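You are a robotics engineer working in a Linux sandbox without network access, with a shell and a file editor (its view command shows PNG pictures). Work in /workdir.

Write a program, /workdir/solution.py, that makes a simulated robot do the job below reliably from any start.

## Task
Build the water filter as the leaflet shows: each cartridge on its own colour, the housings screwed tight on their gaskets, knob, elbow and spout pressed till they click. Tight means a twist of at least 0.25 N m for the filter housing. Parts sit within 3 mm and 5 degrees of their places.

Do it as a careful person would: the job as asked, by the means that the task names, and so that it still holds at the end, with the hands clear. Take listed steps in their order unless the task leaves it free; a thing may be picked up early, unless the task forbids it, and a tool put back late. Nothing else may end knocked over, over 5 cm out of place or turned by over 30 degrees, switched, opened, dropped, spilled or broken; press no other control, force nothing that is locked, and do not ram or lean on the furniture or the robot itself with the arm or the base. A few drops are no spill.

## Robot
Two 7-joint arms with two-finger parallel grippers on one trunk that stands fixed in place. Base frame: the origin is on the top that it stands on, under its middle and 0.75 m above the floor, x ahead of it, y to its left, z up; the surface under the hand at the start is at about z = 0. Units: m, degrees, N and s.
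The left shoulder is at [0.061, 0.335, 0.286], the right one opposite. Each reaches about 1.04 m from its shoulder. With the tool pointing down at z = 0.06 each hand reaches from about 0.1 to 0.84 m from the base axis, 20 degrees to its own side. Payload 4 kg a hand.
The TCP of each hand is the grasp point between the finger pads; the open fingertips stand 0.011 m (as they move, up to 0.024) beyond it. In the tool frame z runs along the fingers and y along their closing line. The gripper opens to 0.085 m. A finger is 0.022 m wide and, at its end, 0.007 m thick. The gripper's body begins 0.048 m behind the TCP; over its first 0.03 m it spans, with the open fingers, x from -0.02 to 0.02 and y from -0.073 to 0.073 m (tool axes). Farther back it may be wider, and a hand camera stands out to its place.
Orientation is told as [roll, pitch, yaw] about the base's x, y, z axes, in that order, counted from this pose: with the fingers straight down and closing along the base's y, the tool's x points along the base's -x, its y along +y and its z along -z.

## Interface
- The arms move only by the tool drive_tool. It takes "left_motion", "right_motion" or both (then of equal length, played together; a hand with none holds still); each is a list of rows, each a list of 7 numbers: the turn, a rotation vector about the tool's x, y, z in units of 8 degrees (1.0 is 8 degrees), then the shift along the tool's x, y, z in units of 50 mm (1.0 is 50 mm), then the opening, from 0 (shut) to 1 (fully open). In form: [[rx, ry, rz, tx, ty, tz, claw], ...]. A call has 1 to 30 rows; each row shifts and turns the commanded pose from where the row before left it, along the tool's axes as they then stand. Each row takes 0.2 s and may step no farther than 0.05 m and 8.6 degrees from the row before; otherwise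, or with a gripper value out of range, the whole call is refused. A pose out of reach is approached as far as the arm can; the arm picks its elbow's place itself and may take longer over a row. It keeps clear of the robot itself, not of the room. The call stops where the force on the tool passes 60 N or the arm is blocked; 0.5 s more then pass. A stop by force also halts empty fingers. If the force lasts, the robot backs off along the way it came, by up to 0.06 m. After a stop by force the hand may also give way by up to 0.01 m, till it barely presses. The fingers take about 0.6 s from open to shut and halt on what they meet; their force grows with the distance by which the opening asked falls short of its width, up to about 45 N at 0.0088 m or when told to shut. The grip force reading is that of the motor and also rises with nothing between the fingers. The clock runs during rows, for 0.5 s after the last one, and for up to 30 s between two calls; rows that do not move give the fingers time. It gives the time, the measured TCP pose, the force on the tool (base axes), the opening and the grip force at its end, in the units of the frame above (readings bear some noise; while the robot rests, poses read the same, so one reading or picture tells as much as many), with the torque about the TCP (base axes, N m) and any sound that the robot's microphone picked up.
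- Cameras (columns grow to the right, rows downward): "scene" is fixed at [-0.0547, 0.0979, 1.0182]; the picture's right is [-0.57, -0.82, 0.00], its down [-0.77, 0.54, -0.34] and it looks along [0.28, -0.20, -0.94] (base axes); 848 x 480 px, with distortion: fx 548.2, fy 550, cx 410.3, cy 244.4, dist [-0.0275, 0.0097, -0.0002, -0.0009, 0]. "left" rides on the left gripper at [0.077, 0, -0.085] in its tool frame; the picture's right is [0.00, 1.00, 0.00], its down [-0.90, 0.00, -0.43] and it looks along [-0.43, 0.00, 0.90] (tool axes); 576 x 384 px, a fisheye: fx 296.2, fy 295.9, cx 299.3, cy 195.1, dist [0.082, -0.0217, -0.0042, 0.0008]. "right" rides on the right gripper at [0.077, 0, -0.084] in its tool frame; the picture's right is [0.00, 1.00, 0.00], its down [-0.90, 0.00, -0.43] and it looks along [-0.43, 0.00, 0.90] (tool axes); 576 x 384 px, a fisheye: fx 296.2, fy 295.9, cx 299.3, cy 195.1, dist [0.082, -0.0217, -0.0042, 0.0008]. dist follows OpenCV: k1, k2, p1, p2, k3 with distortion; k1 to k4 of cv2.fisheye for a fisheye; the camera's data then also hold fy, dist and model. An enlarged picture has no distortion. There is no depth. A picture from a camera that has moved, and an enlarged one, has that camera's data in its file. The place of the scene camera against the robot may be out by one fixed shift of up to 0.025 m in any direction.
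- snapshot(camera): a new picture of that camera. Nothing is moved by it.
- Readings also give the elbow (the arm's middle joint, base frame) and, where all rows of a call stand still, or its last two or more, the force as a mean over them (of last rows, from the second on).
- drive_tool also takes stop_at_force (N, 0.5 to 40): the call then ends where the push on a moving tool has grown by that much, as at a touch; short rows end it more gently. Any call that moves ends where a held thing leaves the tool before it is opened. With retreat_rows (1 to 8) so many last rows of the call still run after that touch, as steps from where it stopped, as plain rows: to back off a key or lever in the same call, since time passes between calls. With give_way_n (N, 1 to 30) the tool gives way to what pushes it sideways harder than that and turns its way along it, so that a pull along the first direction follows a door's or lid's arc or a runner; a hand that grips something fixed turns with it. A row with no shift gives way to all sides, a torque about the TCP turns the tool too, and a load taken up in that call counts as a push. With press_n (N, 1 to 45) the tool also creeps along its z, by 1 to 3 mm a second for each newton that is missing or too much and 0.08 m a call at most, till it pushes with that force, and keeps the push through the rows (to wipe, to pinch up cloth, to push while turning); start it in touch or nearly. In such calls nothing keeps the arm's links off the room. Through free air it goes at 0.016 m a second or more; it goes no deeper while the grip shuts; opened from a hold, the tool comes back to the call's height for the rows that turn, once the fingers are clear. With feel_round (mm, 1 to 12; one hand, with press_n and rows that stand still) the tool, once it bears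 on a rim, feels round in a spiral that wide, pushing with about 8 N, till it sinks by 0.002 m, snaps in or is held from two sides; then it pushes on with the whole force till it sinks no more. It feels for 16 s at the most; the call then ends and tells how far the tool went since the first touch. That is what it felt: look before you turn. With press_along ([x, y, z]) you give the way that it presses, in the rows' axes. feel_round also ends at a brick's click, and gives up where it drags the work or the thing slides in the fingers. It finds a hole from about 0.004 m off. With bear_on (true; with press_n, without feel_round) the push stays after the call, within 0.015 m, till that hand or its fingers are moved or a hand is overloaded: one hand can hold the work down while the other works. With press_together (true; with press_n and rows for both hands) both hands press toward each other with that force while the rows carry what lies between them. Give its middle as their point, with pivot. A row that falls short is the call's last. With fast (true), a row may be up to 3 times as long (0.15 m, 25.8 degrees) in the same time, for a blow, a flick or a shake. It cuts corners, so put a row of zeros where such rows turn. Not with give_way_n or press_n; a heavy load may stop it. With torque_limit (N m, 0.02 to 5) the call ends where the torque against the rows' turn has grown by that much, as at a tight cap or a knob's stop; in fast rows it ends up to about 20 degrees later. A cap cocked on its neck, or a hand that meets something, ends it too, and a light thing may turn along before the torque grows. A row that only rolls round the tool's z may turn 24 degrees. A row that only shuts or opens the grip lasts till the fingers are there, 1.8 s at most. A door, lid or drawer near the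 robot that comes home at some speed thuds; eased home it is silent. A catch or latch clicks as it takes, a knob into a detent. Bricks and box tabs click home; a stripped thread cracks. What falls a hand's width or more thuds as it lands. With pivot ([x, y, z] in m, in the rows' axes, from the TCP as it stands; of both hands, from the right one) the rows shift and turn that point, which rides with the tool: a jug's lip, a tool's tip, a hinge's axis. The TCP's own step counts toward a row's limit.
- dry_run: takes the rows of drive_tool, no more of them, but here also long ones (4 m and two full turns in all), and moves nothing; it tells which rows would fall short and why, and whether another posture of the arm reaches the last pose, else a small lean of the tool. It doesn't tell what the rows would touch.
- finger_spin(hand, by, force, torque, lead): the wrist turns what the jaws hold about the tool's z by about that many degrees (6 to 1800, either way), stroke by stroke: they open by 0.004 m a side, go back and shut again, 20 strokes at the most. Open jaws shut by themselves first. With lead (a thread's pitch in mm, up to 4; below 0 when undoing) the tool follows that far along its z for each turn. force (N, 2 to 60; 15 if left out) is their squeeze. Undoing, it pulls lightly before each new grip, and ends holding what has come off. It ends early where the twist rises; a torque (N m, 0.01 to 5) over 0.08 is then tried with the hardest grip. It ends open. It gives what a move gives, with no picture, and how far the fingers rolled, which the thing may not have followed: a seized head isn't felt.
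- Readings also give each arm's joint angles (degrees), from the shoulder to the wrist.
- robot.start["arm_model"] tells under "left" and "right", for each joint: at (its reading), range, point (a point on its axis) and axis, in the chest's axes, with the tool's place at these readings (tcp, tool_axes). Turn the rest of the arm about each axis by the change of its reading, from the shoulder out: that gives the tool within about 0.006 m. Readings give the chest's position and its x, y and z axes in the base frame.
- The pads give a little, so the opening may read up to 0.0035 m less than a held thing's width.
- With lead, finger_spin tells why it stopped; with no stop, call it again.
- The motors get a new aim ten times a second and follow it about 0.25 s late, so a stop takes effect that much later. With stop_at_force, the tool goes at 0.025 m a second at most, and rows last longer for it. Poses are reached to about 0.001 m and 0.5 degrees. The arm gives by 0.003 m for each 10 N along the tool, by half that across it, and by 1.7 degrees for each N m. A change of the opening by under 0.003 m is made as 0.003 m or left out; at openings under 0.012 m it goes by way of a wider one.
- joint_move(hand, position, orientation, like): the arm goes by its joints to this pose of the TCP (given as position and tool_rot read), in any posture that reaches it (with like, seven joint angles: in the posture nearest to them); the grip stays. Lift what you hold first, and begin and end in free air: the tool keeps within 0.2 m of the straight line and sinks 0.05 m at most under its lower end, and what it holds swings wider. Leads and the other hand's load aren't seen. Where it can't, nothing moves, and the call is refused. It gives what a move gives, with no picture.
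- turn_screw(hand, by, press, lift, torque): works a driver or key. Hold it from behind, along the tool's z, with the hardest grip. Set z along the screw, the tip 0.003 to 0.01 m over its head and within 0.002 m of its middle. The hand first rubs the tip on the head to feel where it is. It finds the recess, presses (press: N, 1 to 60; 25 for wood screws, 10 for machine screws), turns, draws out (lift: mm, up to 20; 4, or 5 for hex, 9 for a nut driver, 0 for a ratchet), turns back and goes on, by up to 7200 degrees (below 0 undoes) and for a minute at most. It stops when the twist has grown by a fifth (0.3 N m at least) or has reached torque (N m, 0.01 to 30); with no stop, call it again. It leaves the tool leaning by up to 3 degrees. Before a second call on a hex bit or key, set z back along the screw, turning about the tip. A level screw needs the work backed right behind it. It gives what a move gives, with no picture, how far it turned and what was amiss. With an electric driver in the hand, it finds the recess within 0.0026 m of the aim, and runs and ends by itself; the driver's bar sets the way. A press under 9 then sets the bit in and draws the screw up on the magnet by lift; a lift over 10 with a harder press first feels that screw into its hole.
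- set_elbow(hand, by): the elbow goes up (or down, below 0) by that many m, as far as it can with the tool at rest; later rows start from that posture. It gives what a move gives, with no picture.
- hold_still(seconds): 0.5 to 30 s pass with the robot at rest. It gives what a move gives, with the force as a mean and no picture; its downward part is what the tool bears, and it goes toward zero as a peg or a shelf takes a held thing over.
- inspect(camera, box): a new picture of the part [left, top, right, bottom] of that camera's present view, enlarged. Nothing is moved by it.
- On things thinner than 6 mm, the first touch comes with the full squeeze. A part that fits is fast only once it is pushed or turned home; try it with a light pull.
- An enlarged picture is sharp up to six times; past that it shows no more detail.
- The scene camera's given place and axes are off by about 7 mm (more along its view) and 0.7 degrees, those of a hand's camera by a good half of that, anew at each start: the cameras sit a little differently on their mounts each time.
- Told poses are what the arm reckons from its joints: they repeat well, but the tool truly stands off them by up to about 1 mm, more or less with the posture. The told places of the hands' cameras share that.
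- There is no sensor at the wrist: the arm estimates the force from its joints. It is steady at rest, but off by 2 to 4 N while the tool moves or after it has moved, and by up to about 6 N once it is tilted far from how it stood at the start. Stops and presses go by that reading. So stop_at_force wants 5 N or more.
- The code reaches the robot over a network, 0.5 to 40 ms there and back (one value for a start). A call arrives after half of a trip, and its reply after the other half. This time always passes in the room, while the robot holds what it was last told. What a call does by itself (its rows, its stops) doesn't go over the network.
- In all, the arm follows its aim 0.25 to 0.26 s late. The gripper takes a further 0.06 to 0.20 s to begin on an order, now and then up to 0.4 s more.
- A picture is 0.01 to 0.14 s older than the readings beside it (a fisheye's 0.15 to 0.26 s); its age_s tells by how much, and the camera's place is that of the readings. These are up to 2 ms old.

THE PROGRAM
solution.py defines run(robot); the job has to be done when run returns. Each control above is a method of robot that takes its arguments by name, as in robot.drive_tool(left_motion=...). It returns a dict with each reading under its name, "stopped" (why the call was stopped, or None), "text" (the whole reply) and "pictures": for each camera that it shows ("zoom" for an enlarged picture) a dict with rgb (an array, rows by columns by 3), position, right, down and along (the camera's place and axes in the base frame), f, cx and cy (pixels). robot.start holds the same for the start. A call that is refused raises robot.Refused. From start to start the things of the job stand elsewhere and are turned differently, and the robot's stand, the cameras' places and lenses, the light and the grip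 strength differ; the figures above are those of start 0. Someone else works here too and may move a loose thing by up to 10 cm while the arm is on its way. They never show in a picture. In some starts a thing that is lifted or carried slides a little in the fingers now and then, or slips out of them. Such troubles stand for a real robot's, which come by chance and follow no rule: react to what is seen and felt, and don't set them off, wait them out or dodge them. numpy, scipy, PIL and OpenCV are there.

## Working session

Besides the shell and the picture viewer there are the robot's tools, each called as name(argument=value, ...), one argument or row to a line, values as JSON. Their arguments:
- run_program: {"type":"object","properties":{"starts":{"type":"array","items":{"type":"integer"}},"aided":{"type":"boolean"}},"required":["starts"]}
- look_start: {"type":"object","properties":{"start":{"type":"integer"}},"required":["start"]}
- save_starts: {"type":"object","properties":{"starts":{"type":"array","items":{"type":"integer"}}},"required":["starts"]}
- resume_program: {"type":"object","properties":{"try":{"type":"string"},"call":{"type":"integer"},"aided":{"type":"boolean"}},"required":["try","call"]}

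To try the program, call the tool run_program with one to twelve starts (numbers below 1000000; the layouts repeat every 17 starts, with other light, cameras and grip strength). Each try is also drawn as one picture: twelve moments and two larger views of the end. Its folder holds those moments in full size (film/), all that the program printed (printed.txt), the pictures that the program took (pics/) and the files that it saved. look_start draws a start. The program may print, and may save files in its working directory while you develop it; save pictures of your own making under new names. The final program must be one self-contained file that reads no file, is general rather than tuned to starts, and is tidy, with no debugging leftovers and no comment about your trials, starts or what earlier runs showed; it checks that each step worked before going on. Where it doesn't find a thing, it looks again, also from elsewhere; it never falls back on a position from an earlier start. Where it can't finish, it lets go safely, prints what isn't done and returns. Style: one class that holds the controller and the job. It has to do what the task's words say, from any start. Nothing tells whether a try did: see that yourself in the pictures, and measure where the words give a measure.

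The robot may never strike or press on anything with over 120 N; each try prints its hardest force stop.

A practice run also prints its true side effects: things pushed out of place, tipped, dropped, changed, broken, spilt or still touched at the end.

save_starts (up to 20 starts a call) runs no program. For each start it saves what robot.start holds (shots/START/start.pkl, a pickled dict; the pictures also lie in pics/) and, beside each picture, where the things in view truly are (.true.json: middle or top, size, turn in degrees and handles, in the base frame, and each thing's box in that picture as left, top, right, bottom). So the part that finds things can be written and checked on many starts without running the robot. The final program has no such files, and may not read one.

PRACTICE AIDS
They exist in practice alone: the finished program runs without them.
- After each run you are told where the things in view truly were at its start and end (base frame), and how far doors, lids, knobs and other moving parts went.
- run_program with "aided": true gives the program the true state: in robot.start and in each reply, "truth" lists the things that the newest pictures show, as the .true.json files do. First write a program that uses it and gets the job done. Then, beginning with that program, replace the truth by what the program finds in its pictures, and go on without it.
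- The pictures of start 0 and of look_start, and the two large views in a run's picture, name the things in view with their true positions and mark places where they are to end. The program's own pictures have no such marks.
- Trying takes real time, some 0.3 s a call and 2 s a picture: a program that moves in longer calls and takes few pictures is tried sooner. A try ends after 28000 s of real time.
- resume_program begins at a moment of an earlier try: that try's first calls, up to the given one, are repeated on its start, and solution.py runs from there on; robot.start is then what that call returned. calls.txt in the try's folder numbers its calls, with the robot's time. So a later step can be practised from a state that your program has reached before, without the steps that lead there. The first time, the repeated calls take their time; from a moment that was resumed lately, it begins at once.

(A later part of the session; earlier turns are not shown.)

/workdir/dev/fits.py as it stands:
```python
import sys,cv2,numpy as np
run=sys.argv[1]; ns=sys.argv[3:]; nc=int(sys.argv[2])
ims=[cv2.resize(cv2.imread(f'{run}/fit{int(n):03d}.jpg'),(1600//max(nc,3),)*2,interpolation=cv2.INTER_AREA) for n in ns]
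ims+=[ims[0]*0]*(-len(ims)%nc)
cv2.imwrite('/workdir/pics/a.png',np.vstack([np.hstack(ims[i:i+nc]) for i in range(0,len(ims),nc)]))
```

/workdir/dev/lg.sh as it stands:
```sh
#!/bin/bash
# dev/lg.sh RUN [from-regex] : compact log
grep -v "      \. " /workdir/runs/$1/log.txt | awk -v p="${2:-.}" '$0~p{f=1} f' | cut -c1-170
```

View /workdir/pics/a.png

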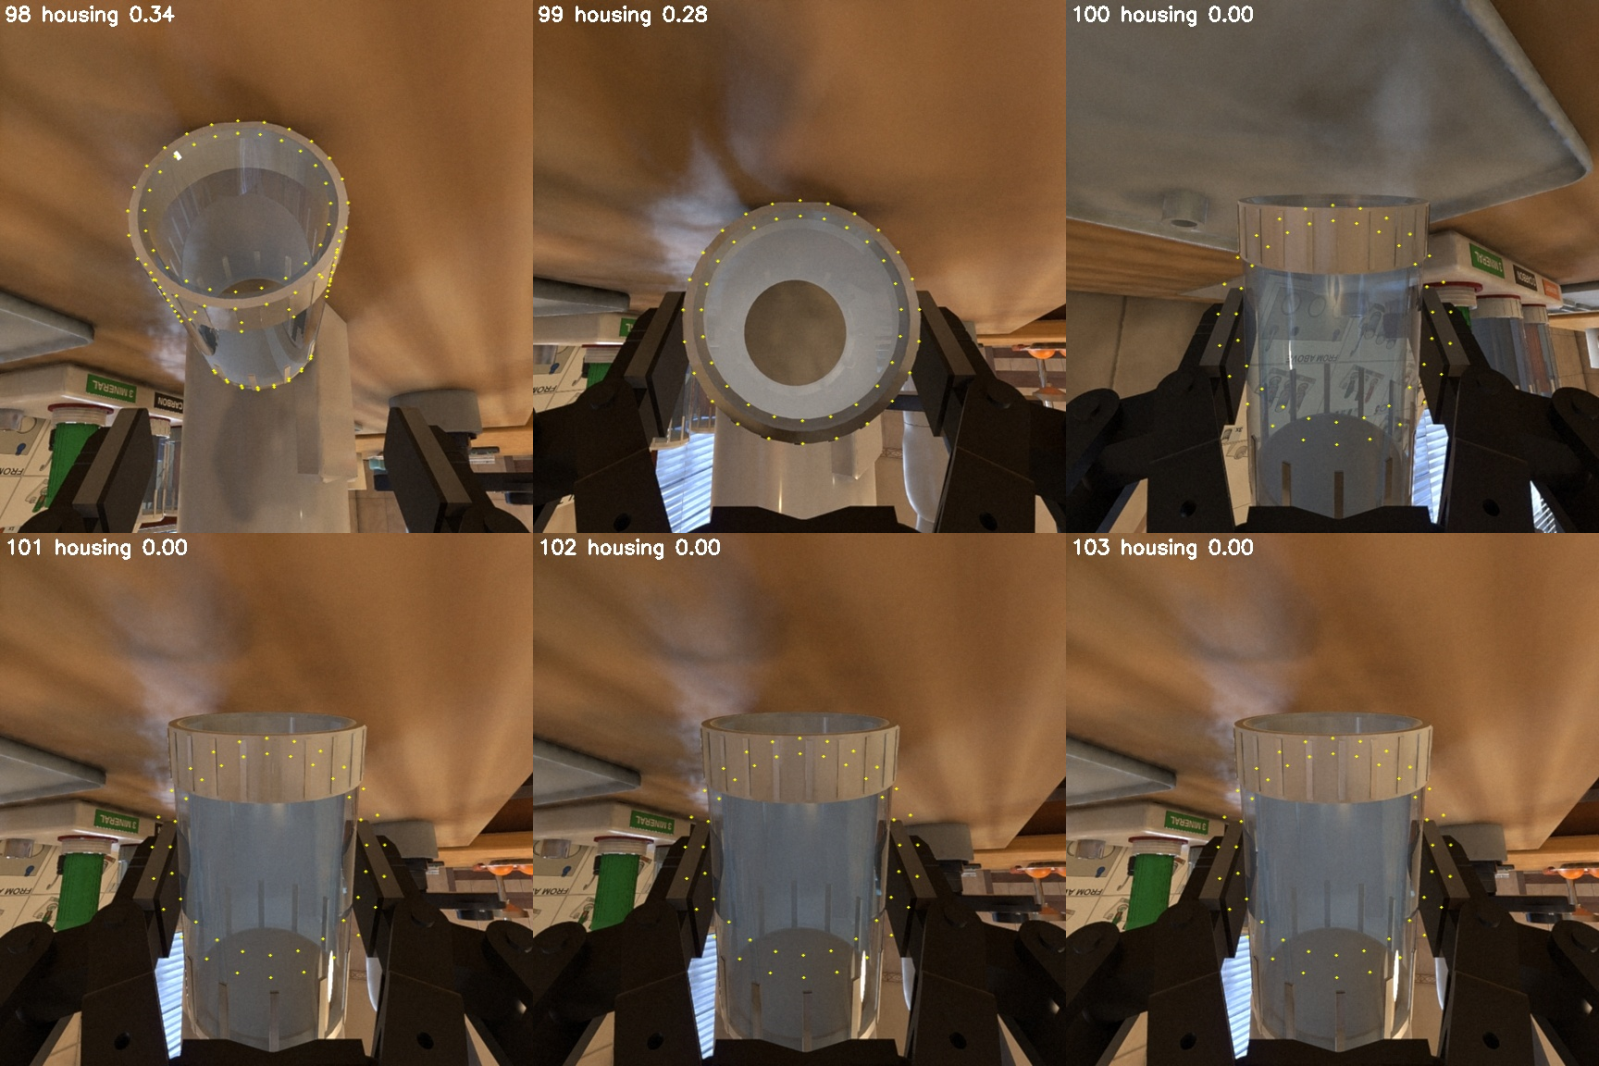

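```bash
cd /workdir; for r in runs/0[123]*; do n=$(grep -c "leant\|rammed\|struck" $r/log.txt 2>/dev/null); [ "${n:-0}" != 0 ] && echo $r $n $(grep -o "the [a-z ]* leant on something, up to [0-9]* N" $r/log.txt | sort | uniq -c | sort -k9 -n | tail -1); done; cat src/a_geom.py
```

```text
runs/033_start76 8 2 the right upper arm leant on something, up to 34 N
"""Builds the water filter of the leaflet with two arms and their hand cameras.

Things are found by matching wire models to the edges in enlarged pictures. Each grasp is planned
for reach and clearance at both ends, and each part is measured in the fingers before it is fitted.
Poses are 4 x 4 matrices, lengths are in m and angles in degrees.
"""
from contextlib import suppress
from itertools import permutations, product
from types import SimpleNamespace as Record

import cv2
import numpy as np
from scipy.spatial import cKDTree
from scipy.spatial.transform import Rotation

inv, norm = np.linalg.inv, np.linalg.norm
X, Y, Z = np.eye(3)
HANDS = ("left", "right")


# ---------------------------------------------------------------- geometry

def shift(x=0.0, y=0.0, z=0.0):
    """Translations; the arguments may be arrays."""
    xyz = np.stack(np.broadcast_arrays(x, y, z), -1)
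    pose = np.tile(np.eye(4), xyz.shape[:-1] + (1, 1))
    pose[..., :3, 3] = xyz
    return pose


def turn(axis, degrees):
    """Rotations about an axis; the angle may be an array."""
    vectors = np.radians(degrees)[..., None] * np.asarray(axis, float)
    pose = np.tile(np.eye(4), vectors.shape[:-1] + (1, 1))
    pose[..., :3, :3] = Rotation.from_rotvec(vectors.reshape(-1, 3)).as_matrix().reshape(vectors.shape + (3,))
    return pose


def frame(position, axes):
    pose = shift(*position)
    pose[:3, :3] = axes
    return pose


def moved(pose, step):
    """The pose shifted by step[:3] and turned about its own origin by the rotation vector step[3:]."""
    return frame(pose[:3, 3] + step[:3], Rotation.from_rotvec(step[3:]).as_matrix() @ pose[:3, :3])


def apply(pose, points):
    return np.asarray(points, float) @ np.swapaxes(pose[..., :3, :3], -1, -2) + (
        pose[..., None, :3, 3] if np.ndim(points) > 1 else pose[..., :3, 3])


def rotation_between(a, b):
    """The rotation vector, in degrees and in a's axes, that turns a into b."""
    return Rotation.from_matrix(a[:3, :3].T @ b[:3, :3]).as_rotvec(degrees=True)


def distance(a, b):
    return norm(a[..., :3, 3] - b[..., :3, 3], axis=-1)


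def lean(pose):
    """The angle between a pose's z axis and the vertical."""
    return np.degrees(np.arccos(np.clip(pose[..., 2, 2], -1, 1)))


def heading(vector):
    return np.degrees(np.arctan2(vector[..., 1], vector[..., 0]))


def raised(pose, level):
    return shift(z=np.maximum(level - pose[..., 2, 3], 0)) @ pose


def wrap(degrees):
    return (degrees + 180) % 360 - 180


DOWN = turn(Y, 180)


# ---------------------------------------------------------------- arm kinematics

def arm_layout(model, chest):
    """Shoulder place, link lengths and joint senses, from the arm stretched out at zero angles."""
    pose, points, axes = chest, [], []
    for point, axis, at in zip(model["point"], model["axis"], model["at"]):
        points.append(apply(pose, point))
        axes.append(pose[:3, :3] @ axis)
        pose = pose @ shift(*point) @ turn(np.array(axis) / norm(axis), -at) @ inv(shift(*point))
    heights = [points[1][2], points[3][2], points[5][2], apply(pose, model["tcp"])[2]]
    return Record(shoulder=np.array([*points[0][:2], heights[0]]), links=np.diff(heights),
                  sense=np.sign([axis[2 - i % 2] for i, axis in enumerate(axes)]),
                  limits=np.array(model["range"], float))


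def arm_forward(arm, joints):
    """The elbow, wrist and tool poses at these joint angles."""
    angles = np.moveaxis(np.asarray(joints) * arm.sense, -1, 0)
    elbow = shift(*arm.shoulder) @ turn(Z, angles[0]) @ turn(Y, angles[1]) @ shift(z=arm.links[0])
    wrist = elbow @ turn(Z, angles[2]) @ turn(Y, angles[3]) @ shift(z=arm.links[1])
    tool = wrist @ turn(Z, angles[4]) @ turn(Y, angles[5]) @ shift(z=arm.links[2]) @ turn(Z, angles[6] + 180)
    return elbow, wrist, tool


def euler_angles(pose):
    """The turns about z, y and z again that make up a rotation."""
    return np.stack([heading(pose[..., :3, 2]), lean(pose), heading(pose[..., 2, :2] * [-1, 1])], -1)


def arm_inverse(arm, tool, swivel=0):
    """Joint angles for tool poses, with the elbow up or swung aside by swivel.

    Also tells by how many degrees they keep off limits and singularities.
    """
    upper, fore, hand = arm.links
    span = tool[..., :3, 3] - hand * tool[..., :3, 2] - arm.shoulder
    length, radius = norm(span, axis=-1), norm(span[..., :2], axis=-1)
    bend = np.arccos(np.clip((length ** 2 - upper ** 2 - fore ** 2) / (2 * upper * fore), -1, 1))
    lift = np.arctan2(radius, span[..., 2]) - np.arctan2(fore * np.sin(bend), upper + fore * np.cos(bend))
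    bend, lift = np.degrees(bend), np.degrees(lift)
    upper_arm = turn(span / length[..., None], swivel) @ turn(Z, heading(span)) @ turn(Y, lift)
    shoulder = euler_angles(upper_arm)
    shoulder = np.where(abs(shoulder[..., 2:]) > 90, wrap(shoulder * [1, -1, 1] + [180, 0, 180]), shoulder)
    wrist = euler_angles(np.swapaxes(upper_arm @ turn(Y, bend), -1, -2) @ tool @ turn(Z, 180))
    joints = np.concatenate([shoulder, bend[..., None], wrist], -1) * arm.sense
    room = np.minimum(joints - arm.limits[:, 0], arm.limits[:, 1] - joints) - [25, 0, 0, 0, 50, 0, 12]
    return joints, np.minimum(room.min(-1), np.minimum(bend - 20, wrist[..., 1] - 4))


def posture(arm, tools):
    """For coming down on tool poses: the cost of the best posture, infinite if there is none, and its swivel."""
    swivels, costs = np.array([0, 30, -30]), []
    for swivel in swivels:
        joints, room = arm_inverse(arm, np.array([raised(tools, level) for level in (0, 0.14, 0.28)]), swivel)
        cost = np.maximum(15 - room.min(0), 0) / 8 + 1.5 * (abs(joints[..., 6]).max(0) / 150) ** 4 + abs(swivel) / 25
        costs.append(np.where((room.min(0) > 0) & (np.ptp(joints, axis=0).max(-1) < 60), cost, np.inf))
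    return np.min(costs, axis=0), swivels[np.argmin(costs, axis=0)]


def tuck(arm, joints, reach, level):
    """These joint angles, but with the hand pointing down at this reach from the shoulder."""
    near = arm_inverse(arm, shift(arm.shoulder[0] + reach, arm.shoulder[1], max(level, 0.6 - reach)) @ DOWN)[0]
    return np.where(np.arange(7) % 2, near, joints)


def fingertip(opening):
    """How far the fingertips stand beyond the TCP at this opening."""
    return np.sqrt(0.0571 ** 2 - (opening / 2 - 0.0049) ** 2) - 0.0325


# ---------------------------------------------------------------- pictures

def make_view(picture, camera):
    """An enlarged (pinhole) picture. Its veil holds, for each pixel, the depth beyond which nothing shows."""
    rgb = picture["rgb"].astype(np.float32)
    log = np.log(cv2.GaussianBlur(rgb, (0, 0), 0.9) + 0.25 * rgb.mean() + 1)
    veil = np.pad(np.full(np.subtract(rgb.shape[:2], 6), 9, np.float32), 3)
    return Record(rgb=rgb, log=log, veil=veil, maps={}, camera=camera, f=picture["f"],
                  centre=np.array([picture["cx"], picture["cy"]]))


def hide_behind(view, pose, pieces):
    """Adds convex pieces to the view's veil, each hiding what lies beyond its top."""
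    for piece in pieces:
        depth = apply(inv(view.camera) @ pose, piece)[:, 2]
        if depth.min() > 0.02:
            outline = cv2.convexHull(pixels(view, apply(pose, piece)).astype(np.int32))
            covered = cv2.fillConvexPoly(np.zeros(view.veil.shape, np.uint8), outline, 1) > 0
            top = depth[piece[:, 2] > piece[:, 2].max() - 0.004].max()
            view.veil[covered] = np.minimum(view.veil[covered], top + 0.002)


def camera_pose(picture):
    axes = np.array([picture["right"], picture["down"], picture["along"]]).T
    return frame(picture["position"], Rotation.from_matrix(axes).as_matrix())


def pixels(view, points):
    local = apply(inv(view.camera), points)
    return view.centre + view.f * local[..., :2] / np.maximum(local[..., 2:], 1e-3)


def in_picture(view, points, beyond=0.0):
    return (abs(pixels(view, points) / len(view.veil) - 0.5) < 0.5 + beyond).all(-1)


def sample(image, at):
    at = at.astype(np.float32)
    return cv2.remap(image, at[..., 0], at[..., 1], cv2.INTER_LINEAR, borderMode=cv2.BORDER_REPLICATE)


def colour_at(view, points):
    """The median colour at some points, as two hues and a lightly weighted brightness."""
    red, green, blue = np.log(np.median(sample(view.rgb, pixels(view, points)[None])[0], axis=0) + 8)
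    return np.array([red - green, blue - green, 0.3 * green])
```

```bash
cd /workdir; cat src/b_wire.py; cat dev/tools.py; cat dev/r.sh
```

```text
# ---------------------------------------------------------------- wire models
# A model has one row per edge point: place, tangent, the normals of the two faces that meet there,
# and a radius. A row without faces always shows.
# A row with a radius stands for the outline of a rounded edge or tube about that place.

SHOWS = 0.2  # the least score of a thing that is looked at from near by
MODEL_ERROR = 0.0002
FINE = np.array([0.003, 0.003, 0.003, 5, 5, 5])  # how far a fit to the nearest edges can carry a pose
RANDOM = np.random.default_rng(0)


def wire(places, tangents, face_a, face_b, radius):
    rows = np.column_stack(np.broadcast_arrays(places, tangents, face_a, face_b))
    return np.vstack([np.column_stack([rows, np.full(len(rows), r)]) for r in np.unique([radius, -radius])])


def ring(z, radius, up=1, out=1, count=24, rounding=0.0):
    """A circle about z, between a flat face that looks up or down and a wall that looks out or in."""
    radial = turn(Z, np.arange(count) * 360 / count)[:, :3, 0]
    return wire(z * Z + radius * radial, np.cross(Z, radial), up * Z, out * radial, rounding)


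def edge(a, b, face_a, face_b, count=8, rounding=0.0):
    a, way = np.array(a, float), np.subtract(b, a)
    return wire(a + np.outer(np.arange(0.5, count) / count, way), way / norm(way), face_a, face_b, rounding)


def tube(a, b, radius, count=8):
    return edge(a, b, 0 * Z, 0 * Z, count, radius)


def rectangle(x, y, z, up=1, count=8, rounding=0.0):
    """The four level edges of a block with these half widths."""
    return np.vstack([placed(turn(Z, 90 * k), edge((a, -b, z), (a, b, z), up * Z, X, count, rounding))
                      for k, (a, b) in enumerate(2 * [(x, y), (y, x)])])


def placed(pose, *models):
    model = np.vstack(models)
    model[:, :3] = apply(pose, model[:, :3])
    model[:, 3:12] = (model[:, 3:12].reshape(-1, 3) @ pose[:3, :3].T).reshape(-1, 9)
    return model


def project(view, model, poses):
    """How a model's points show in a view, for poses in the camera's frame."""
    model, poses = model.astype(poses.dtype), poses.reshape(-1, 4, 4)
    back, origin = poses[:, :3, :3].transpose(0, 2, 1), poses[:, None, :3, 3]
    points, tangents = model[:, :3] @ back + origin, model[:, 3:6] @ back
    eye = -(origin @ poses[:, :3, :3])[:, 0]
    seen = np.zeros(points.shape[:2], bool)
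    for normals in (model[:, 6:9], model[:, 9:12]):
        seen |= eye @ normals.T > (model[:, :3] * normals).sum(1)
    seen |= ~model[:, 6:12].any(1)
    rounded = model[:, 12] != 0
    if rounded.any():
        side = np.cross(tangents[:, rounded], points[:, rounded])
        size = np.sqrt(np.maximum((side * side).sum(-1) - model[rounded, 12] ** 2, 1e-8))
        side *= (np.sign(model[rounded, 12]) / size)[..., None]
        points[:, rounded] += side * abs(model[rounded, 12:])
        side = side @ poses[:, :3, :3]
        seen[:, rounded] = np.minimum(*((side * model[rounded, k:k + 3]).sum(-1) for k in (6, 9))) > -0.05
    depth = np.maximum(points[..., 2], 0.01)
    flat = points[..., :2] / depth[..., None]
    at = flat * view.f + view.centre.astype(poses.dtype)
    height, width = view.rgb.shape[:2]
    cells = (np.clip(at[..., 1] + 0.5, 0, height - 1).astype(np.int32) * width
             + np.clip(at[..., 0] + 0.5, 0, width - 1).astype(np.int32))
    return Record(at=at, tangents=tangents[..., :2] - flat * tangents[..., 2:], depth=depth, cells=cells,
                  facing=seen, seen=seen & (depth < view.veil.take(cells)))


def nearest_edges(view, at, normals, span):
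    """Along each normal, the offset in pixels of the best edge within span, and how distinct it is (0 to 1)."""
    steps = np.arange(-np.ceil(span) - 1.5, np.ceil(span) + 2, 0.5)
    lines = at[:, None] + steps[:, None] * normals[:, None]
    aside = (normals[:, ::-1] * [1.5, -1.5])[:, None]
    profile = sum(sample(view.log, lines + k * aside) for k in (-1, 0, 1)) / 3
    slope = norm(profile[:, 2:] - profile[:, :-2], axis=2)
    before, peak, after, steps = slope[:, :-2], slope[:, 1:-1], slope[:, 2:], steps[2:-2]
    merit = (peak >= before) * (peak > after) * np.minimum(peak, 0.12) * np.exp(-(steps / span) ** 2)
    best = np.arange(len(at)), merit.argmax(1)
    bulge = np.minimum(before - 2 * peak + after, -1e-9)[best]
    offsets = steps[best[1]] + 0.25 * (before - after)[best] / bulge
    return offsets, (merit[best] > 0) * np.clip((peak[best] - 0.012) / 0.025, 0, 1)


def adjust(sights, place, sigma, spans):
    """Fits unknowns to the edges in pictures.

    sights lists pairs of view and model; place(unknowns) gives each model's pose in its camera's frame;
    sigma tells how far each unknown may stray from zero; spans are the search widths, round by round.
    """
    sigma = np.maximum(np.asarray(sigma, float), 1e-7)
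    unknowns = np.zeros(len(sigma))
    for span in spans:
        poses = np.array([place(unknowns + step) for step in 1e-6 * np.eye(len(sigma) + 1, len(sigma), -1)])
        slopes, offsets, weights, widths = [], [], [], []
        for index, (view, model) in enumerate(sights):
            shown = project(view, model, poses[:, index])
            use = np.flatnonzero(shown.seen[0])
            if len(use) < 8:
                continue
            at, tangents = shown.at[:, use], shown.tangents[0, use]
            normals = tangents[:, ::-1] * [1, -1] / (norm(tangents, axis=1, keepdims=True) + 1e-9)
            width = max(np.broadcast_to(span, len(sights))[index] * view.f / np.median(shown.depth[0, use]), 2.0)
            offset, weight = nearest_edges(view, at[0], normals, width)
            slopes.append(((at[1:] - at[0]) * normals).sum(-1).T / 1e-6)
            offsets.append(offset)
            weights.append(weight)
            widths.append(np.full(len(use), width))
        if not slopes:
            break
        slopes, offsets, weights, widths = map(np.concatenate, (slopes, offsets, weights, widths))
        step = np.zeros(len(sigma))
        for part in (1, 0.7, 0.5, 0.35, 0.25, 0.25):
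            trust = weights / (1 + ((offsets - slopes @ step) / (part * widths)) ** 2) ** 2 / (0.4 * widths) ** 2
            step = np.linalg.solve(slopes.T @ (trust[:, None] * slopes) + np.diag(sigma ** -2),
                                   slopes.T @ (trust * offsets) - unknowns / sigma ** 2)
        unknowns += step
    return unknowns


def edge_map(view, reach):
    """For twelve directions, how much more than its surroundings each pixel lies near an edge that runs so."""
    if "gaps" not in view.maps:
        dx, dy = (cv2.Sobel(view.log, cv2.CV_32F, k, 1 - k, scale=125) for k in (1, 0))
        along = np.degrees(np.arctan2(2 * (dx * dy).sum(2), (dx * dx - dy * dy).sum(2))) / 2 + 90
        on_edge = cv2.Canny(dx.astype(np.int16), dy.astype(np.int16), 22, 40, L2gradient=True) > 0
        view.maps["gaps"] = [cv2.distanceTransform(np.uint8(~(on_edge & (abs(wrap(2 * (along - angle))) < 34))),
                                                   cv2.DIST_L2, 3) for angle in np.arange(7.5, 180, 15)]
    if reach not in view.maps:
        near = [np.maximum(1 - (gap / reach) ** 2, 0) for gap in view.maps["gaps"]]
        view.maps[reach] = np.array([layer - cv2.blur(layer, (6 * reach + 25,) * 2) for layer in near])
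    return view.maps[reach]


def bare_room(view):
    """For each pixel, how many pixels away the nearest marked edge or the picture's border is."""
    smooth = cv2.GaussianBlur(view.log, (0, 0), 1)
    slope = norm([cv2.Sobel(smooth, cv2.CV_32F, k, 1 - k, scale=1 / 8) for k in (1, 0)], axis=0).max(2)
    return cv2.distanceTransform(np.uint8((slope < 0.035) & (view.veil > 1)), cv2.DIST_L2, 5)


def match(views, model, poses, slack, gain=None, share=0.8):
    """For many poses, the mean gain of the model's points: by default, for lying within slack of an edge.

    Where less than this share of the points is in sight, the rest of the share counts as missed.
    """
    poses = poses.reshape(-1, 4, 4)
    middles = apply(poses, model[:, :3].mean(0))
    hits, count, whole = np.zeros((3, len(poses)))
    for view in views:
        inside = np.flatnonzero(in_picture(view, middles, 0.1))
        if not len(inside):
            continue
        reach = int(np.clip(slack * view.f / np.median(norm(middles[inside] - view.camera[:3, 3], axis=1)), 2, 30))
        for batch in np.array_split(inside, 1 + len(inside) * len(model) // 50000):
            shown = project(view, model, (inv(view.camera) @ poses[batch]).astype(np.float32))
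            if gain:
                gains = gain(view, shown)
            else:
                way = np.arctan2(shown.tangents[..., 1], shown.tangents[..., 0]) * (12 / np.pi) + 24
                gains = edge_map(view, reach).take(way.astype(np.int32) % 12 * view.veil.size + shown.cells)
            hits[batch] += (shown.seen * gains).sum(1)
            count[batch] += shown.seen.sum(1)
            whole[batch] = np.maximum(whole[batch], shown.facing.sum(1))
    return hits / np.maximum(count, share * whole + 0.01)


def contrast(weights, need, *pairs, leans=(0, 180)):
    """A test that a mix of log red, green and blue is higher by need on one model than on its partner.

    Poses that lean otherwise than given pass untested.
    """
    model = np.vstack([pair[side] for side in (0, 1) for pair in pairs])

    def gain(view, shown):
        if weights not in view.maps:
            view.maps[weights] = view.log @ np.float32(weights)
        inner, outer = np.split(view.maps[weights].take(shown.cells), 2, axis=1)
        shown.seen, shown.facing = (np.logical_and(*np.split(mask, 2, axis=1)) for mask in (shown.seen, shown.facing))
        return np.clip((inner - outer) / need, -0.5, 1)

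    def test(views, poses):
        poses = poses.reshape(-1, 4, 4)
        scores, due = np.ones(len(poses)), (lean(poses) >= leans[0]) & (lean(poses) <= leans[1])
        scores[due] = match(views, model, poses[due], 0, gain)
        return scores

    return test


def edged(model):
    """A test that edges run along this model."""
    return lambda views, poses: match(views, model, poses, 0.004) / 0.45


def outline(kind, pose=None):
    """A part's wire model. Its stem is left out where it stands upright, and so in a holder or port."""
    return kind.wires if pose is not None and lean(pose) < 30 else np.vstack([kind.wires, *kind.stem])


def play(kind, pose):
    """How far a resting part may be off in height and in its two tilts."""
    return np.array(kind.play if lean(pose) < 30 else (0.002, 2, 2))


def likeness(views, kind, pose):
    """How well the pictures show the part at this pose."""
    painted = np.prod([np.clip(1.3 * test(views, pose)[0], 0, 1) for test in kind.contrasts])
    return match(views, outline(kind, pose), pose, 0.002)[0] * painted


def refine(views, model, pose, sigma, span, pivot=None):
    """The pose, fitted to the edges. It may stray by sigma: three lengths, and three angles about the pivot.

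    How large a small thing looks tells little of its distance, so each view has a scale of its own.
    """
    centre = model[:, :3].mean(0)
    pivot = shift(*(centre if pivot is None else pivot))

    def pose_at(step):
        return moved(pose @ pivot, step[:6]) @ inv(pivot)

    def place(step):
        seen = inv([view.camera for view in views]) @ pose_at(step)
        return shift(*(step[6:] * apply(seen, centre).T)) @ seen

    scales = [MODEL_ERROR / norm(model[:, :3].std(0))] * len(views)
    return pose_at(adjust([(view, model) for view in views], place, [*sigma[:3], *np.radians(sigma[3:]), *scales],
                          np.geomspace(span, 0.0005, 7)))


def scatter(poses, spread, pivot, count=4000):
    """Poses strewn at random round the given ones: shifted, and turned about the pivot, by up to spread."""
    poses, steps = RANDOM.choice(poses, count), RANDOM.uniform(-1, 1, (count, 6)) * spread
    centres = apply(poses, pivot)
    return shift(*(centres + steps[:, :3]).T) @ turn(steps[:, 3:], 1) @ shift(*-centres.T) @ poses


def best_fit(views, model, guesses, pivot=None):
    """The score and pose of the best fit. A guess is some poses and how far off they may be; earlier ones go first."""
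    best, need = (0, None), SHOWS
    if len(model) <= 8:
        return best
    pivot = model[:, :3].mean(0) if pivot is None else pivot
    for poses, spread in guesses:
        poses, wide = poses.reshape(-1, 4, 4), spread * (spread > FINE)
        for part, slack in ((1, 0.003), (0.3, 0.002), (0.1, 0.0012)) if wide.any() else [(0, 0.002)]:
            if part:
                poses = np.vstack([poses, scatter(poses, part * wide, pivot)])
            poses = poses[np.argsort(-match(views, model, poses, slack, share=0.3))[:40]]
        pose = refine(views, model, poses[0], np.minimum(spread, FINE), 0.002, pivot)
        score = match(views, model, pose, 0.001, share=0.3)[0]
        if score > need:
            best = score, pose
        need = max(best[0], SHOWS) + 0.08
    return best


def search(views, kind, poses):
    """The distinct likely poses of a part, starting from a grid of poses, as (score, pose) with the best first."""
    model, sigma = outline(kind, poses[0]), (0.01, 0.01, *play(kind, poses[0]) * [1.5, 0.25, 0.25], 10)
    for test in kind.contrasts:
        poses = poses[test(views, poses) > 0.3]
    for every, keep in ((7, 20000), (1, 1500)):
        poses = poses[np.argsort(-match(views, model[::every], poses, kind.step))[:keep]]
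    found = []
    while len(poses) and len(found) < 14:
        pose = refine(views, model, poses[0], sigma, 1.2 * kind.step)
        found.append((likeness(views, kind, pose), pose))
        alike = poses[:, :3, 2 if kind.round else 1] @ poses[0, :3, 2 if kind.round else 1] > 0.8
        poses = poses[~(alike & (distance(poses, poses[0]) < 0.02))]
    return sorted(found, key=lambda entry: -entry[0])
import pickle,json,glob,sys,os
np.set_printoptions(precision=4,suppress=True,linewidth=200)
def load(run):
    V=pickle.load(open(f'{run}/views.pkl','rb')); out=[]
    for f,v in zip(sorted(glob.glob(f'{run}/pics/*_zoom.png')),V):
        j=json.load(open(f[:-4]+'.json')); j['rgb']=cv2.imread(f)[:,:,::-1]
        w=make_view(j,v['read']@v.get('mount',v['nominal'])); w.file=f; w.info=v; w.tool=v['read']; w.hand=v['hand']; hide_behind(w,w.tool,gripper_pieces(v['opening'])); out.append(w)
    return out
def draw(view,model,pose,im=None,col=(0,255,255),r=12):
    im=view.rgb[:,:,::-1].astype(np.uint8).copy() if im is None else im
    p=project(view,model,inv(view.camera)@pose); at,seen=p.at,p.seen
    for u in at[0][seen[0]]: cv2.circle(im,(int(u[0]*16),int(u[1]*16)),r,col,-1,cv2.LINE_AA,4)
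    return im
def sheet(ims,nc,sc=1,out='pics/a.png'):
    ims=[cv2.resize(i,None,fx=sc,fy=sc,interpolation=cv2.INTER_AREA) for i in ims]
    ims+= [ims[0]*0]*(-len(ims)%nc)
    cv2.imwrite(out,np.vstack([np.hstack(ims[i:i+nc]) for i in range(0,len(ims),nc)]))
def onplane(view,u,pose,axis,val):
    c=inv(pose)@view.camera; d=c[:3,:3]@np.append((np.array(u,float)-view.centre)/view.f,1)
    return c[:3,3]+d*(val-c[axis,3])/d[axis]
def truth(s):
    th={}
    for c in ('scene','left','right'):
        for o in json.load(open(f'/workdir/shots/{s}/pics/000_{c}.true.json'))['things']: th[(o['name'],tuple(o['centre']))]=o
    return list(th.values())
def told(f,corr=np.zeros(6)):
    j=json.load(open(f[:-4]+'.json')); j['rgb']=cv2.imread(f)[:,:,::-1]
    v=make_view(j,camera_pose(j)@moved(np.eye(4),corr)); v.file=f; return v
def fitdims(views,build,g,pose,psig,free,spans,gsig=0.002):
    """build(g)->model ; pose may be list per view"""
    K=list(free); x=np.zeros(6+len(K)); sig=np.r_[np.maximum(psig,1e-7),[gsig]*len(K)]
    def M(x): return build({**g,**{k:g[k]+d for k,d in zip(K,x[6:])}}),moved(pose,x[:6])
    for span in spans:
        J,O,W,S=[],[],[],[]
        ms=[M(x+e) for e in 1e-6*np.eye(len(x)+1,len(x),-1)]
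        for v in views:
            pr=[(q.at,q.tangents,q.depth,q.seen) for q in (project(v,m,inv(v.camera)@p) for m,p in ms)]
            at,t,d,seen=[a[0] for a in pr[0]]; u=np.flatnonzero(seen)
            if getattr(v,'mask',None) is not None: u=u[v.mask[at[u,1].astype(int),at[u,0].astype(int)]==0]
            if len(u)<5: continue
            n=t[u,::-1]*[1,-1]/norm(t[u],axis=1,keepdims=True); w=max(span*v.f/np.median(d[u]),2)
            o,wt=nearest_edges(v,at[u],n,w)
            J.append(np.array([((p[0][0][u]-at[u])*n).sum(1)/1e-6 for p in pr[1:]]).T); O.append(o); W.append(wt); S.append(np.full(len(u),w))
        J,O,W,S=map(np.concatenate,(J,O,W,S)); st=np.zeros(len(x))
        for part in (1,.7,.5,.35,.25,.25):
            tr=W/(1+((O-J@st)/(part*S))**2)**2/(0.4*S)**2
            st=np.linalg.solve(J.T@(tr[:,None]*J)+np.diag(sig**-2),J.T@(tr*O)-x/sig**2)
        x+=st
    print('share %.2f'%np.mean((W>.2)&(abs(O-J@st)<.6*S)),'pose',(x[:3]*1e3).round(2),np.degrees(x[3:6]).round(2),{k:round(float(g[k]+d)*1e3,2) for k,d in zip(K,x[6:])})
    return M(x)
def fitview(run,n):
    run='/workdir/runs/'+run
    F=next(f for f in pickle.load(open(f'{run}/fits.pkl','rb')) if f['n']==n)
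    f=sorted(glob.glob(f'{run}/pics/*_zoom.png'),key=lambda f:int(os.path.basename(f).split('_')[0]))[F['pic']-1+('resumed' in open(f'{run}/log.txt').readline())]
    j=json.load(open(f[:-4]+'.json')); j['rgb']=cv2.imread(f)[:,:,::-1]
    v=make_view(j,F['camera']); v.tool=F['tool']; v.veil=cv2.imdecode(F['veil'],-1).astype(np.float32)/1e4; v.F=F; v.file=f
    return v
#!/bin/bash
cd /workdir; cat src/[a-e]_*.py dev/tools.py $1 > /tmp/_t.py; shift; python3 /tmp/_t.py "$@"
```

```bash
cd /workdir; dev/lg.sh 033_start71 | awk '$1>=255 && $1<=420' | head -60; awk '$1>=270 && $1<=312' runs/033_start71/log.txt | cut -c1-170 | head -70
```

```text
 257.5    load #21 0.57 True d (0.8 0.3 0.1|-0.0 0.5 0.6)
 257.5    follow base #22 0.74 True d (0.4 -0.3 -0.0|-0.0 0.0 -0.0)
 262.3    load #23 0.57 True d (-0.1 -0.0 0.1|-0.2 -0.0 -0.0)
 262.3    follow base #24 0.61 True d (-0.2 -0.2 0.0|-0.0 -0.0 -0.1)
 271.4    follow base #25 0.75 True d (0.0 -0.1 0.0|-0.0 0.0 0.0)
 271.4    examine #26 0.62 (0.3 -0.2 37.4|-0.8 -3.2 -0.0) lean 3.3 False
 271.4   strip_down
 278.3    follow base #27 0.69 True d (-0.2 0.2 0.0|0.0 0.0 0.0)
 278.3    examine #28 0.61 (0.5 -0.2 37.7|-1.0 -3.5 0.0) lean 3.7 False
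 287.3    follow base #29 0.69 True d (0.2 -0.2 -0.0|0.0 0.0 0.0)
 287.3    examine #30 0.63 (0.3 -0.0 34.0|-0.2 0.4 0.0) lean 0.5 False
 287.3 !! gasket: the gasket doesn't sit right
 287.3   find_base
 302.4    follow base #31 0.72 True d (0.9 0.6 0.0|-0.0 -0.0 0.2)
 302.4   strip_down
 317.1    follow base #32 0.65 True d (-0.8 -0.7 -0.0|0.0 0.0 -0.2)
 317.1    examine #33 0.62 (0.5 0.1 34.2|0.2 0.3 -0.0) lean 0.4 False
 325.9    follow base #34 0.68 True d (-0.1 -0.1 0.1|-0.0 -0.0 -0.0)
 325.9    examine #35 0.64 (0.5 0.2 34.2|0.3 0.2 -0.0) lean 0.3 False
 325.9 !! gasket: the gasket doesn't sit right
 325.9   find_base
 340.6    follow base #36 0.73 True d (0.3 0.7 0.0|-0.0 -0.0 0.2)
 340.6   strip_down
 354.4    follow base #37 0.64 True d (-0.6 -0.2 -0.0|-0.1 0.0 -0.1)
 354.4    examine #38 0.59 (-0.1 0.2 33.9|0.1 0.6 -0.0) lean 0.6 False
 361.9    follow base #39 0.69 True d (-0.1 -0.0 -0.0|-0.0 -0.0 -0.0)
 361.9    examine #40 0.61 (-0.1 0.1 33.6|0.0 0.8 -0.0) lean 0.8 False
 361.9 !! gasket: the gasket doesn't sit right
 361.9   find_base
 376.9    follow base #41 0.73 True d (0.9 0.4 -0.0|0.0 0.0 0.1)
 376.9   plan gasket left cost 4.4 tilt 0 w 0.006 [ 0.2806 -0.11    0.0343] lean 0 
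 384.0    follow gasket #42 0.47 True d (1.0 0.9 0.9|0.1 -0.8 -0.0)
 388.1 !! gasket: the left hand met something
 388.1   find_base
 394.4    follow base #43 0.72 True d (-0.3 0.0 0.0|0.0 0.0 0.0)
 394.4   plan gasket right cost 4.4 tilt 0 w 0.006 [ 0.2816 -0.1091  0.0352] lean 0 
 410.7    follow gasket #44 0.60 True d (-0.5 -1.3 0.1|0.0 0.4 0.0)
 414.5 !! gasket: the right hand met something
 414.5   find_base
 270.4       . d r 3 [298.7, -126.8, 98.3] F [1.2, 0.2, 0.1] T -0.07 w 0.0127 q [5, -5] 
 271.4    follow base #25 0.75 True d (0.0 -0.1 0.0|-0.0 0.0 0.0)
 271.4    examine #26 0.62 (0.3 -0.2 37.4|-0.8 -3.2 -0.0) lean 3.3 False
 271.4   strip_down
 273.8       . d r 1 [298.4, -126.4, 120.6] F [1.1, -0.7, -1.7] T -0.12 w 0.0127 q [4, -4] 
 274.8       . j r 0 [280.5, -109.4, 119.7] F [1.3, 1.6, 0.2] T 0.0 w 0.0127 q [1, 0] 
 275.7       . d r 2 [280.8, -110.6, 86.0] F [0.7, -0.4, 0.4] T 0.04 w 0.0127 q [1, 0] 
 277.3       . d r 3 [280.7, -110.7, 86.7] F [0.9, -0.9, -0.2] T 0.04 w 0.0508 q [1, 0] 
 278.3    follow base #27 0.69 True d (-0.2 0.2 0.0|0.0 0.0 0.0)
 278.3    examine #28 0.61 (0.5 -0.2 37.7|-1.0 -3.5 0.0) lean 3.7 False
 280.5       . d r 1 [280.2, -109.6, 72.5] F [0.7, 0.2, 0.7] T 0.1 w 0.0508 q [1, 0] 
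 281.2       . d r 1 [280.6, -111.1, 73.0] F [1.6, 0.2, 1.0] T 0.08 w 0.0508 q [1, 0] 
 281.9       . d r 1 [281.1, -109.5, 73.4] F [1.7, -0.2, 2.1] T 0.05 w 0.0508 q [1, -1] 
 281.9       . settled (0.7 0.1 -0.3|-0.4 -0.2 0.5)
 285.0       . d r 11 [279.0, -110.3, 58.0] F [0.3, 0.3, -0.7] T -0.02 w 0.0508 q [1, -1] 10 row 11 (right hand): touch
 286.3       . d r 4 [280.1, -109.8, 98.4] F [0.0, 1.3, -1.2] T -0.09 w 0.0508 q [0, -1] 
 287.3    follow base #29 0.69 True d (0.2 -0.2 -0.0|0.0 0.0 0.0)
 287.3    examine #30 0.63 (0.3 -0.0 34.0|-0.2 0.4 0.0) lean 0.5 False
 287.3 !! gasket: the gasket doesn't sit right
 287.3   find_base
 289.8       . d r 1 [279.9, -109.8, 120.5] F [0.3, 1.0, -0.8] T -0.03 w 0.0508 q [0, -1] 
 293.7       . j r 0 [356.6, -490.1, 241.4] F [0.1, 1.8, -0.8] T -0.05 w 0.0508 q [5, 2] 
 297.6       . j r 0 [0.3, -629.3, 380.2] F [0.3, 1.9, 0.7] T -0.11 w 0.0508 q [4, 1] 
 301.4       . j l 0 [361.7, -127.1, 334.7] F [1.3, -0.4, 0.3] T -0.08 w 0.0853 q [-2, 0] 
 302.4    follow base #31 0.72 True d (0.9 0.6 0.0|-0.0 -0.0 0.2)
 302.4   strip_down
 307.4       . j l 0 [460.2, 420.2, 420.4] F [1.8, -2.1, -1.2] T 0.03 w 0.0853 q [1, 3] 
 311.4       . j r 0 [356.3, -489.5, 240.9] F [-0.2, 0.1, -0.2] T 0.06 w 0.0508 q [1, 15] 
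```

```bash
cd /workdir; python3 dev/fits.py runs/033_start71 3 26 28 30 33 40 42; cat /tmp/g.py; grep -i "gasket" runs/033_start71/*.txt | grep -v "^runs/033_start71/log\|printed" | head
```

```text
import re,glob
rows=[]
for r in sorted(glob.glob('runs/02[36]*')+glob.glob('runs/03[23]*')):
    L=open(r+'/log.txt').read().split('\n'); k=None
    for i,l in enumerate(L):
        if 'INSTALL' in l: k=l.split()[-1]
        if k=='gasket' and l.strip().endswith('insert'):
            j=next((j for j in range(i,len(L)) if 'examine' in L[j] or '!!' in L[j]),None)
            if j is None or 'examine' not in L[j]: continue
            D=[x for x in L[i:j] if ' . d ' in x][-6:-1]
            P=[[float(v) for v in re.findall(r'-?[\d.]+',x.split('[',1)[1].split('T')[0])] for x in D]
            ex=L[j].split('(')[1].split('|')[0].split()
            rows.append((P[3][5],r[5:],[p[2] for p in P],[p[5] for p in P],[round((p[3]**2+p[4]**2)**.5,1) for p in P],float(ex[2]),L[j].split()[-2]))
for x in sorted(rows): print(*x[1:], '<<' if x[5]>32.9 else '')
```

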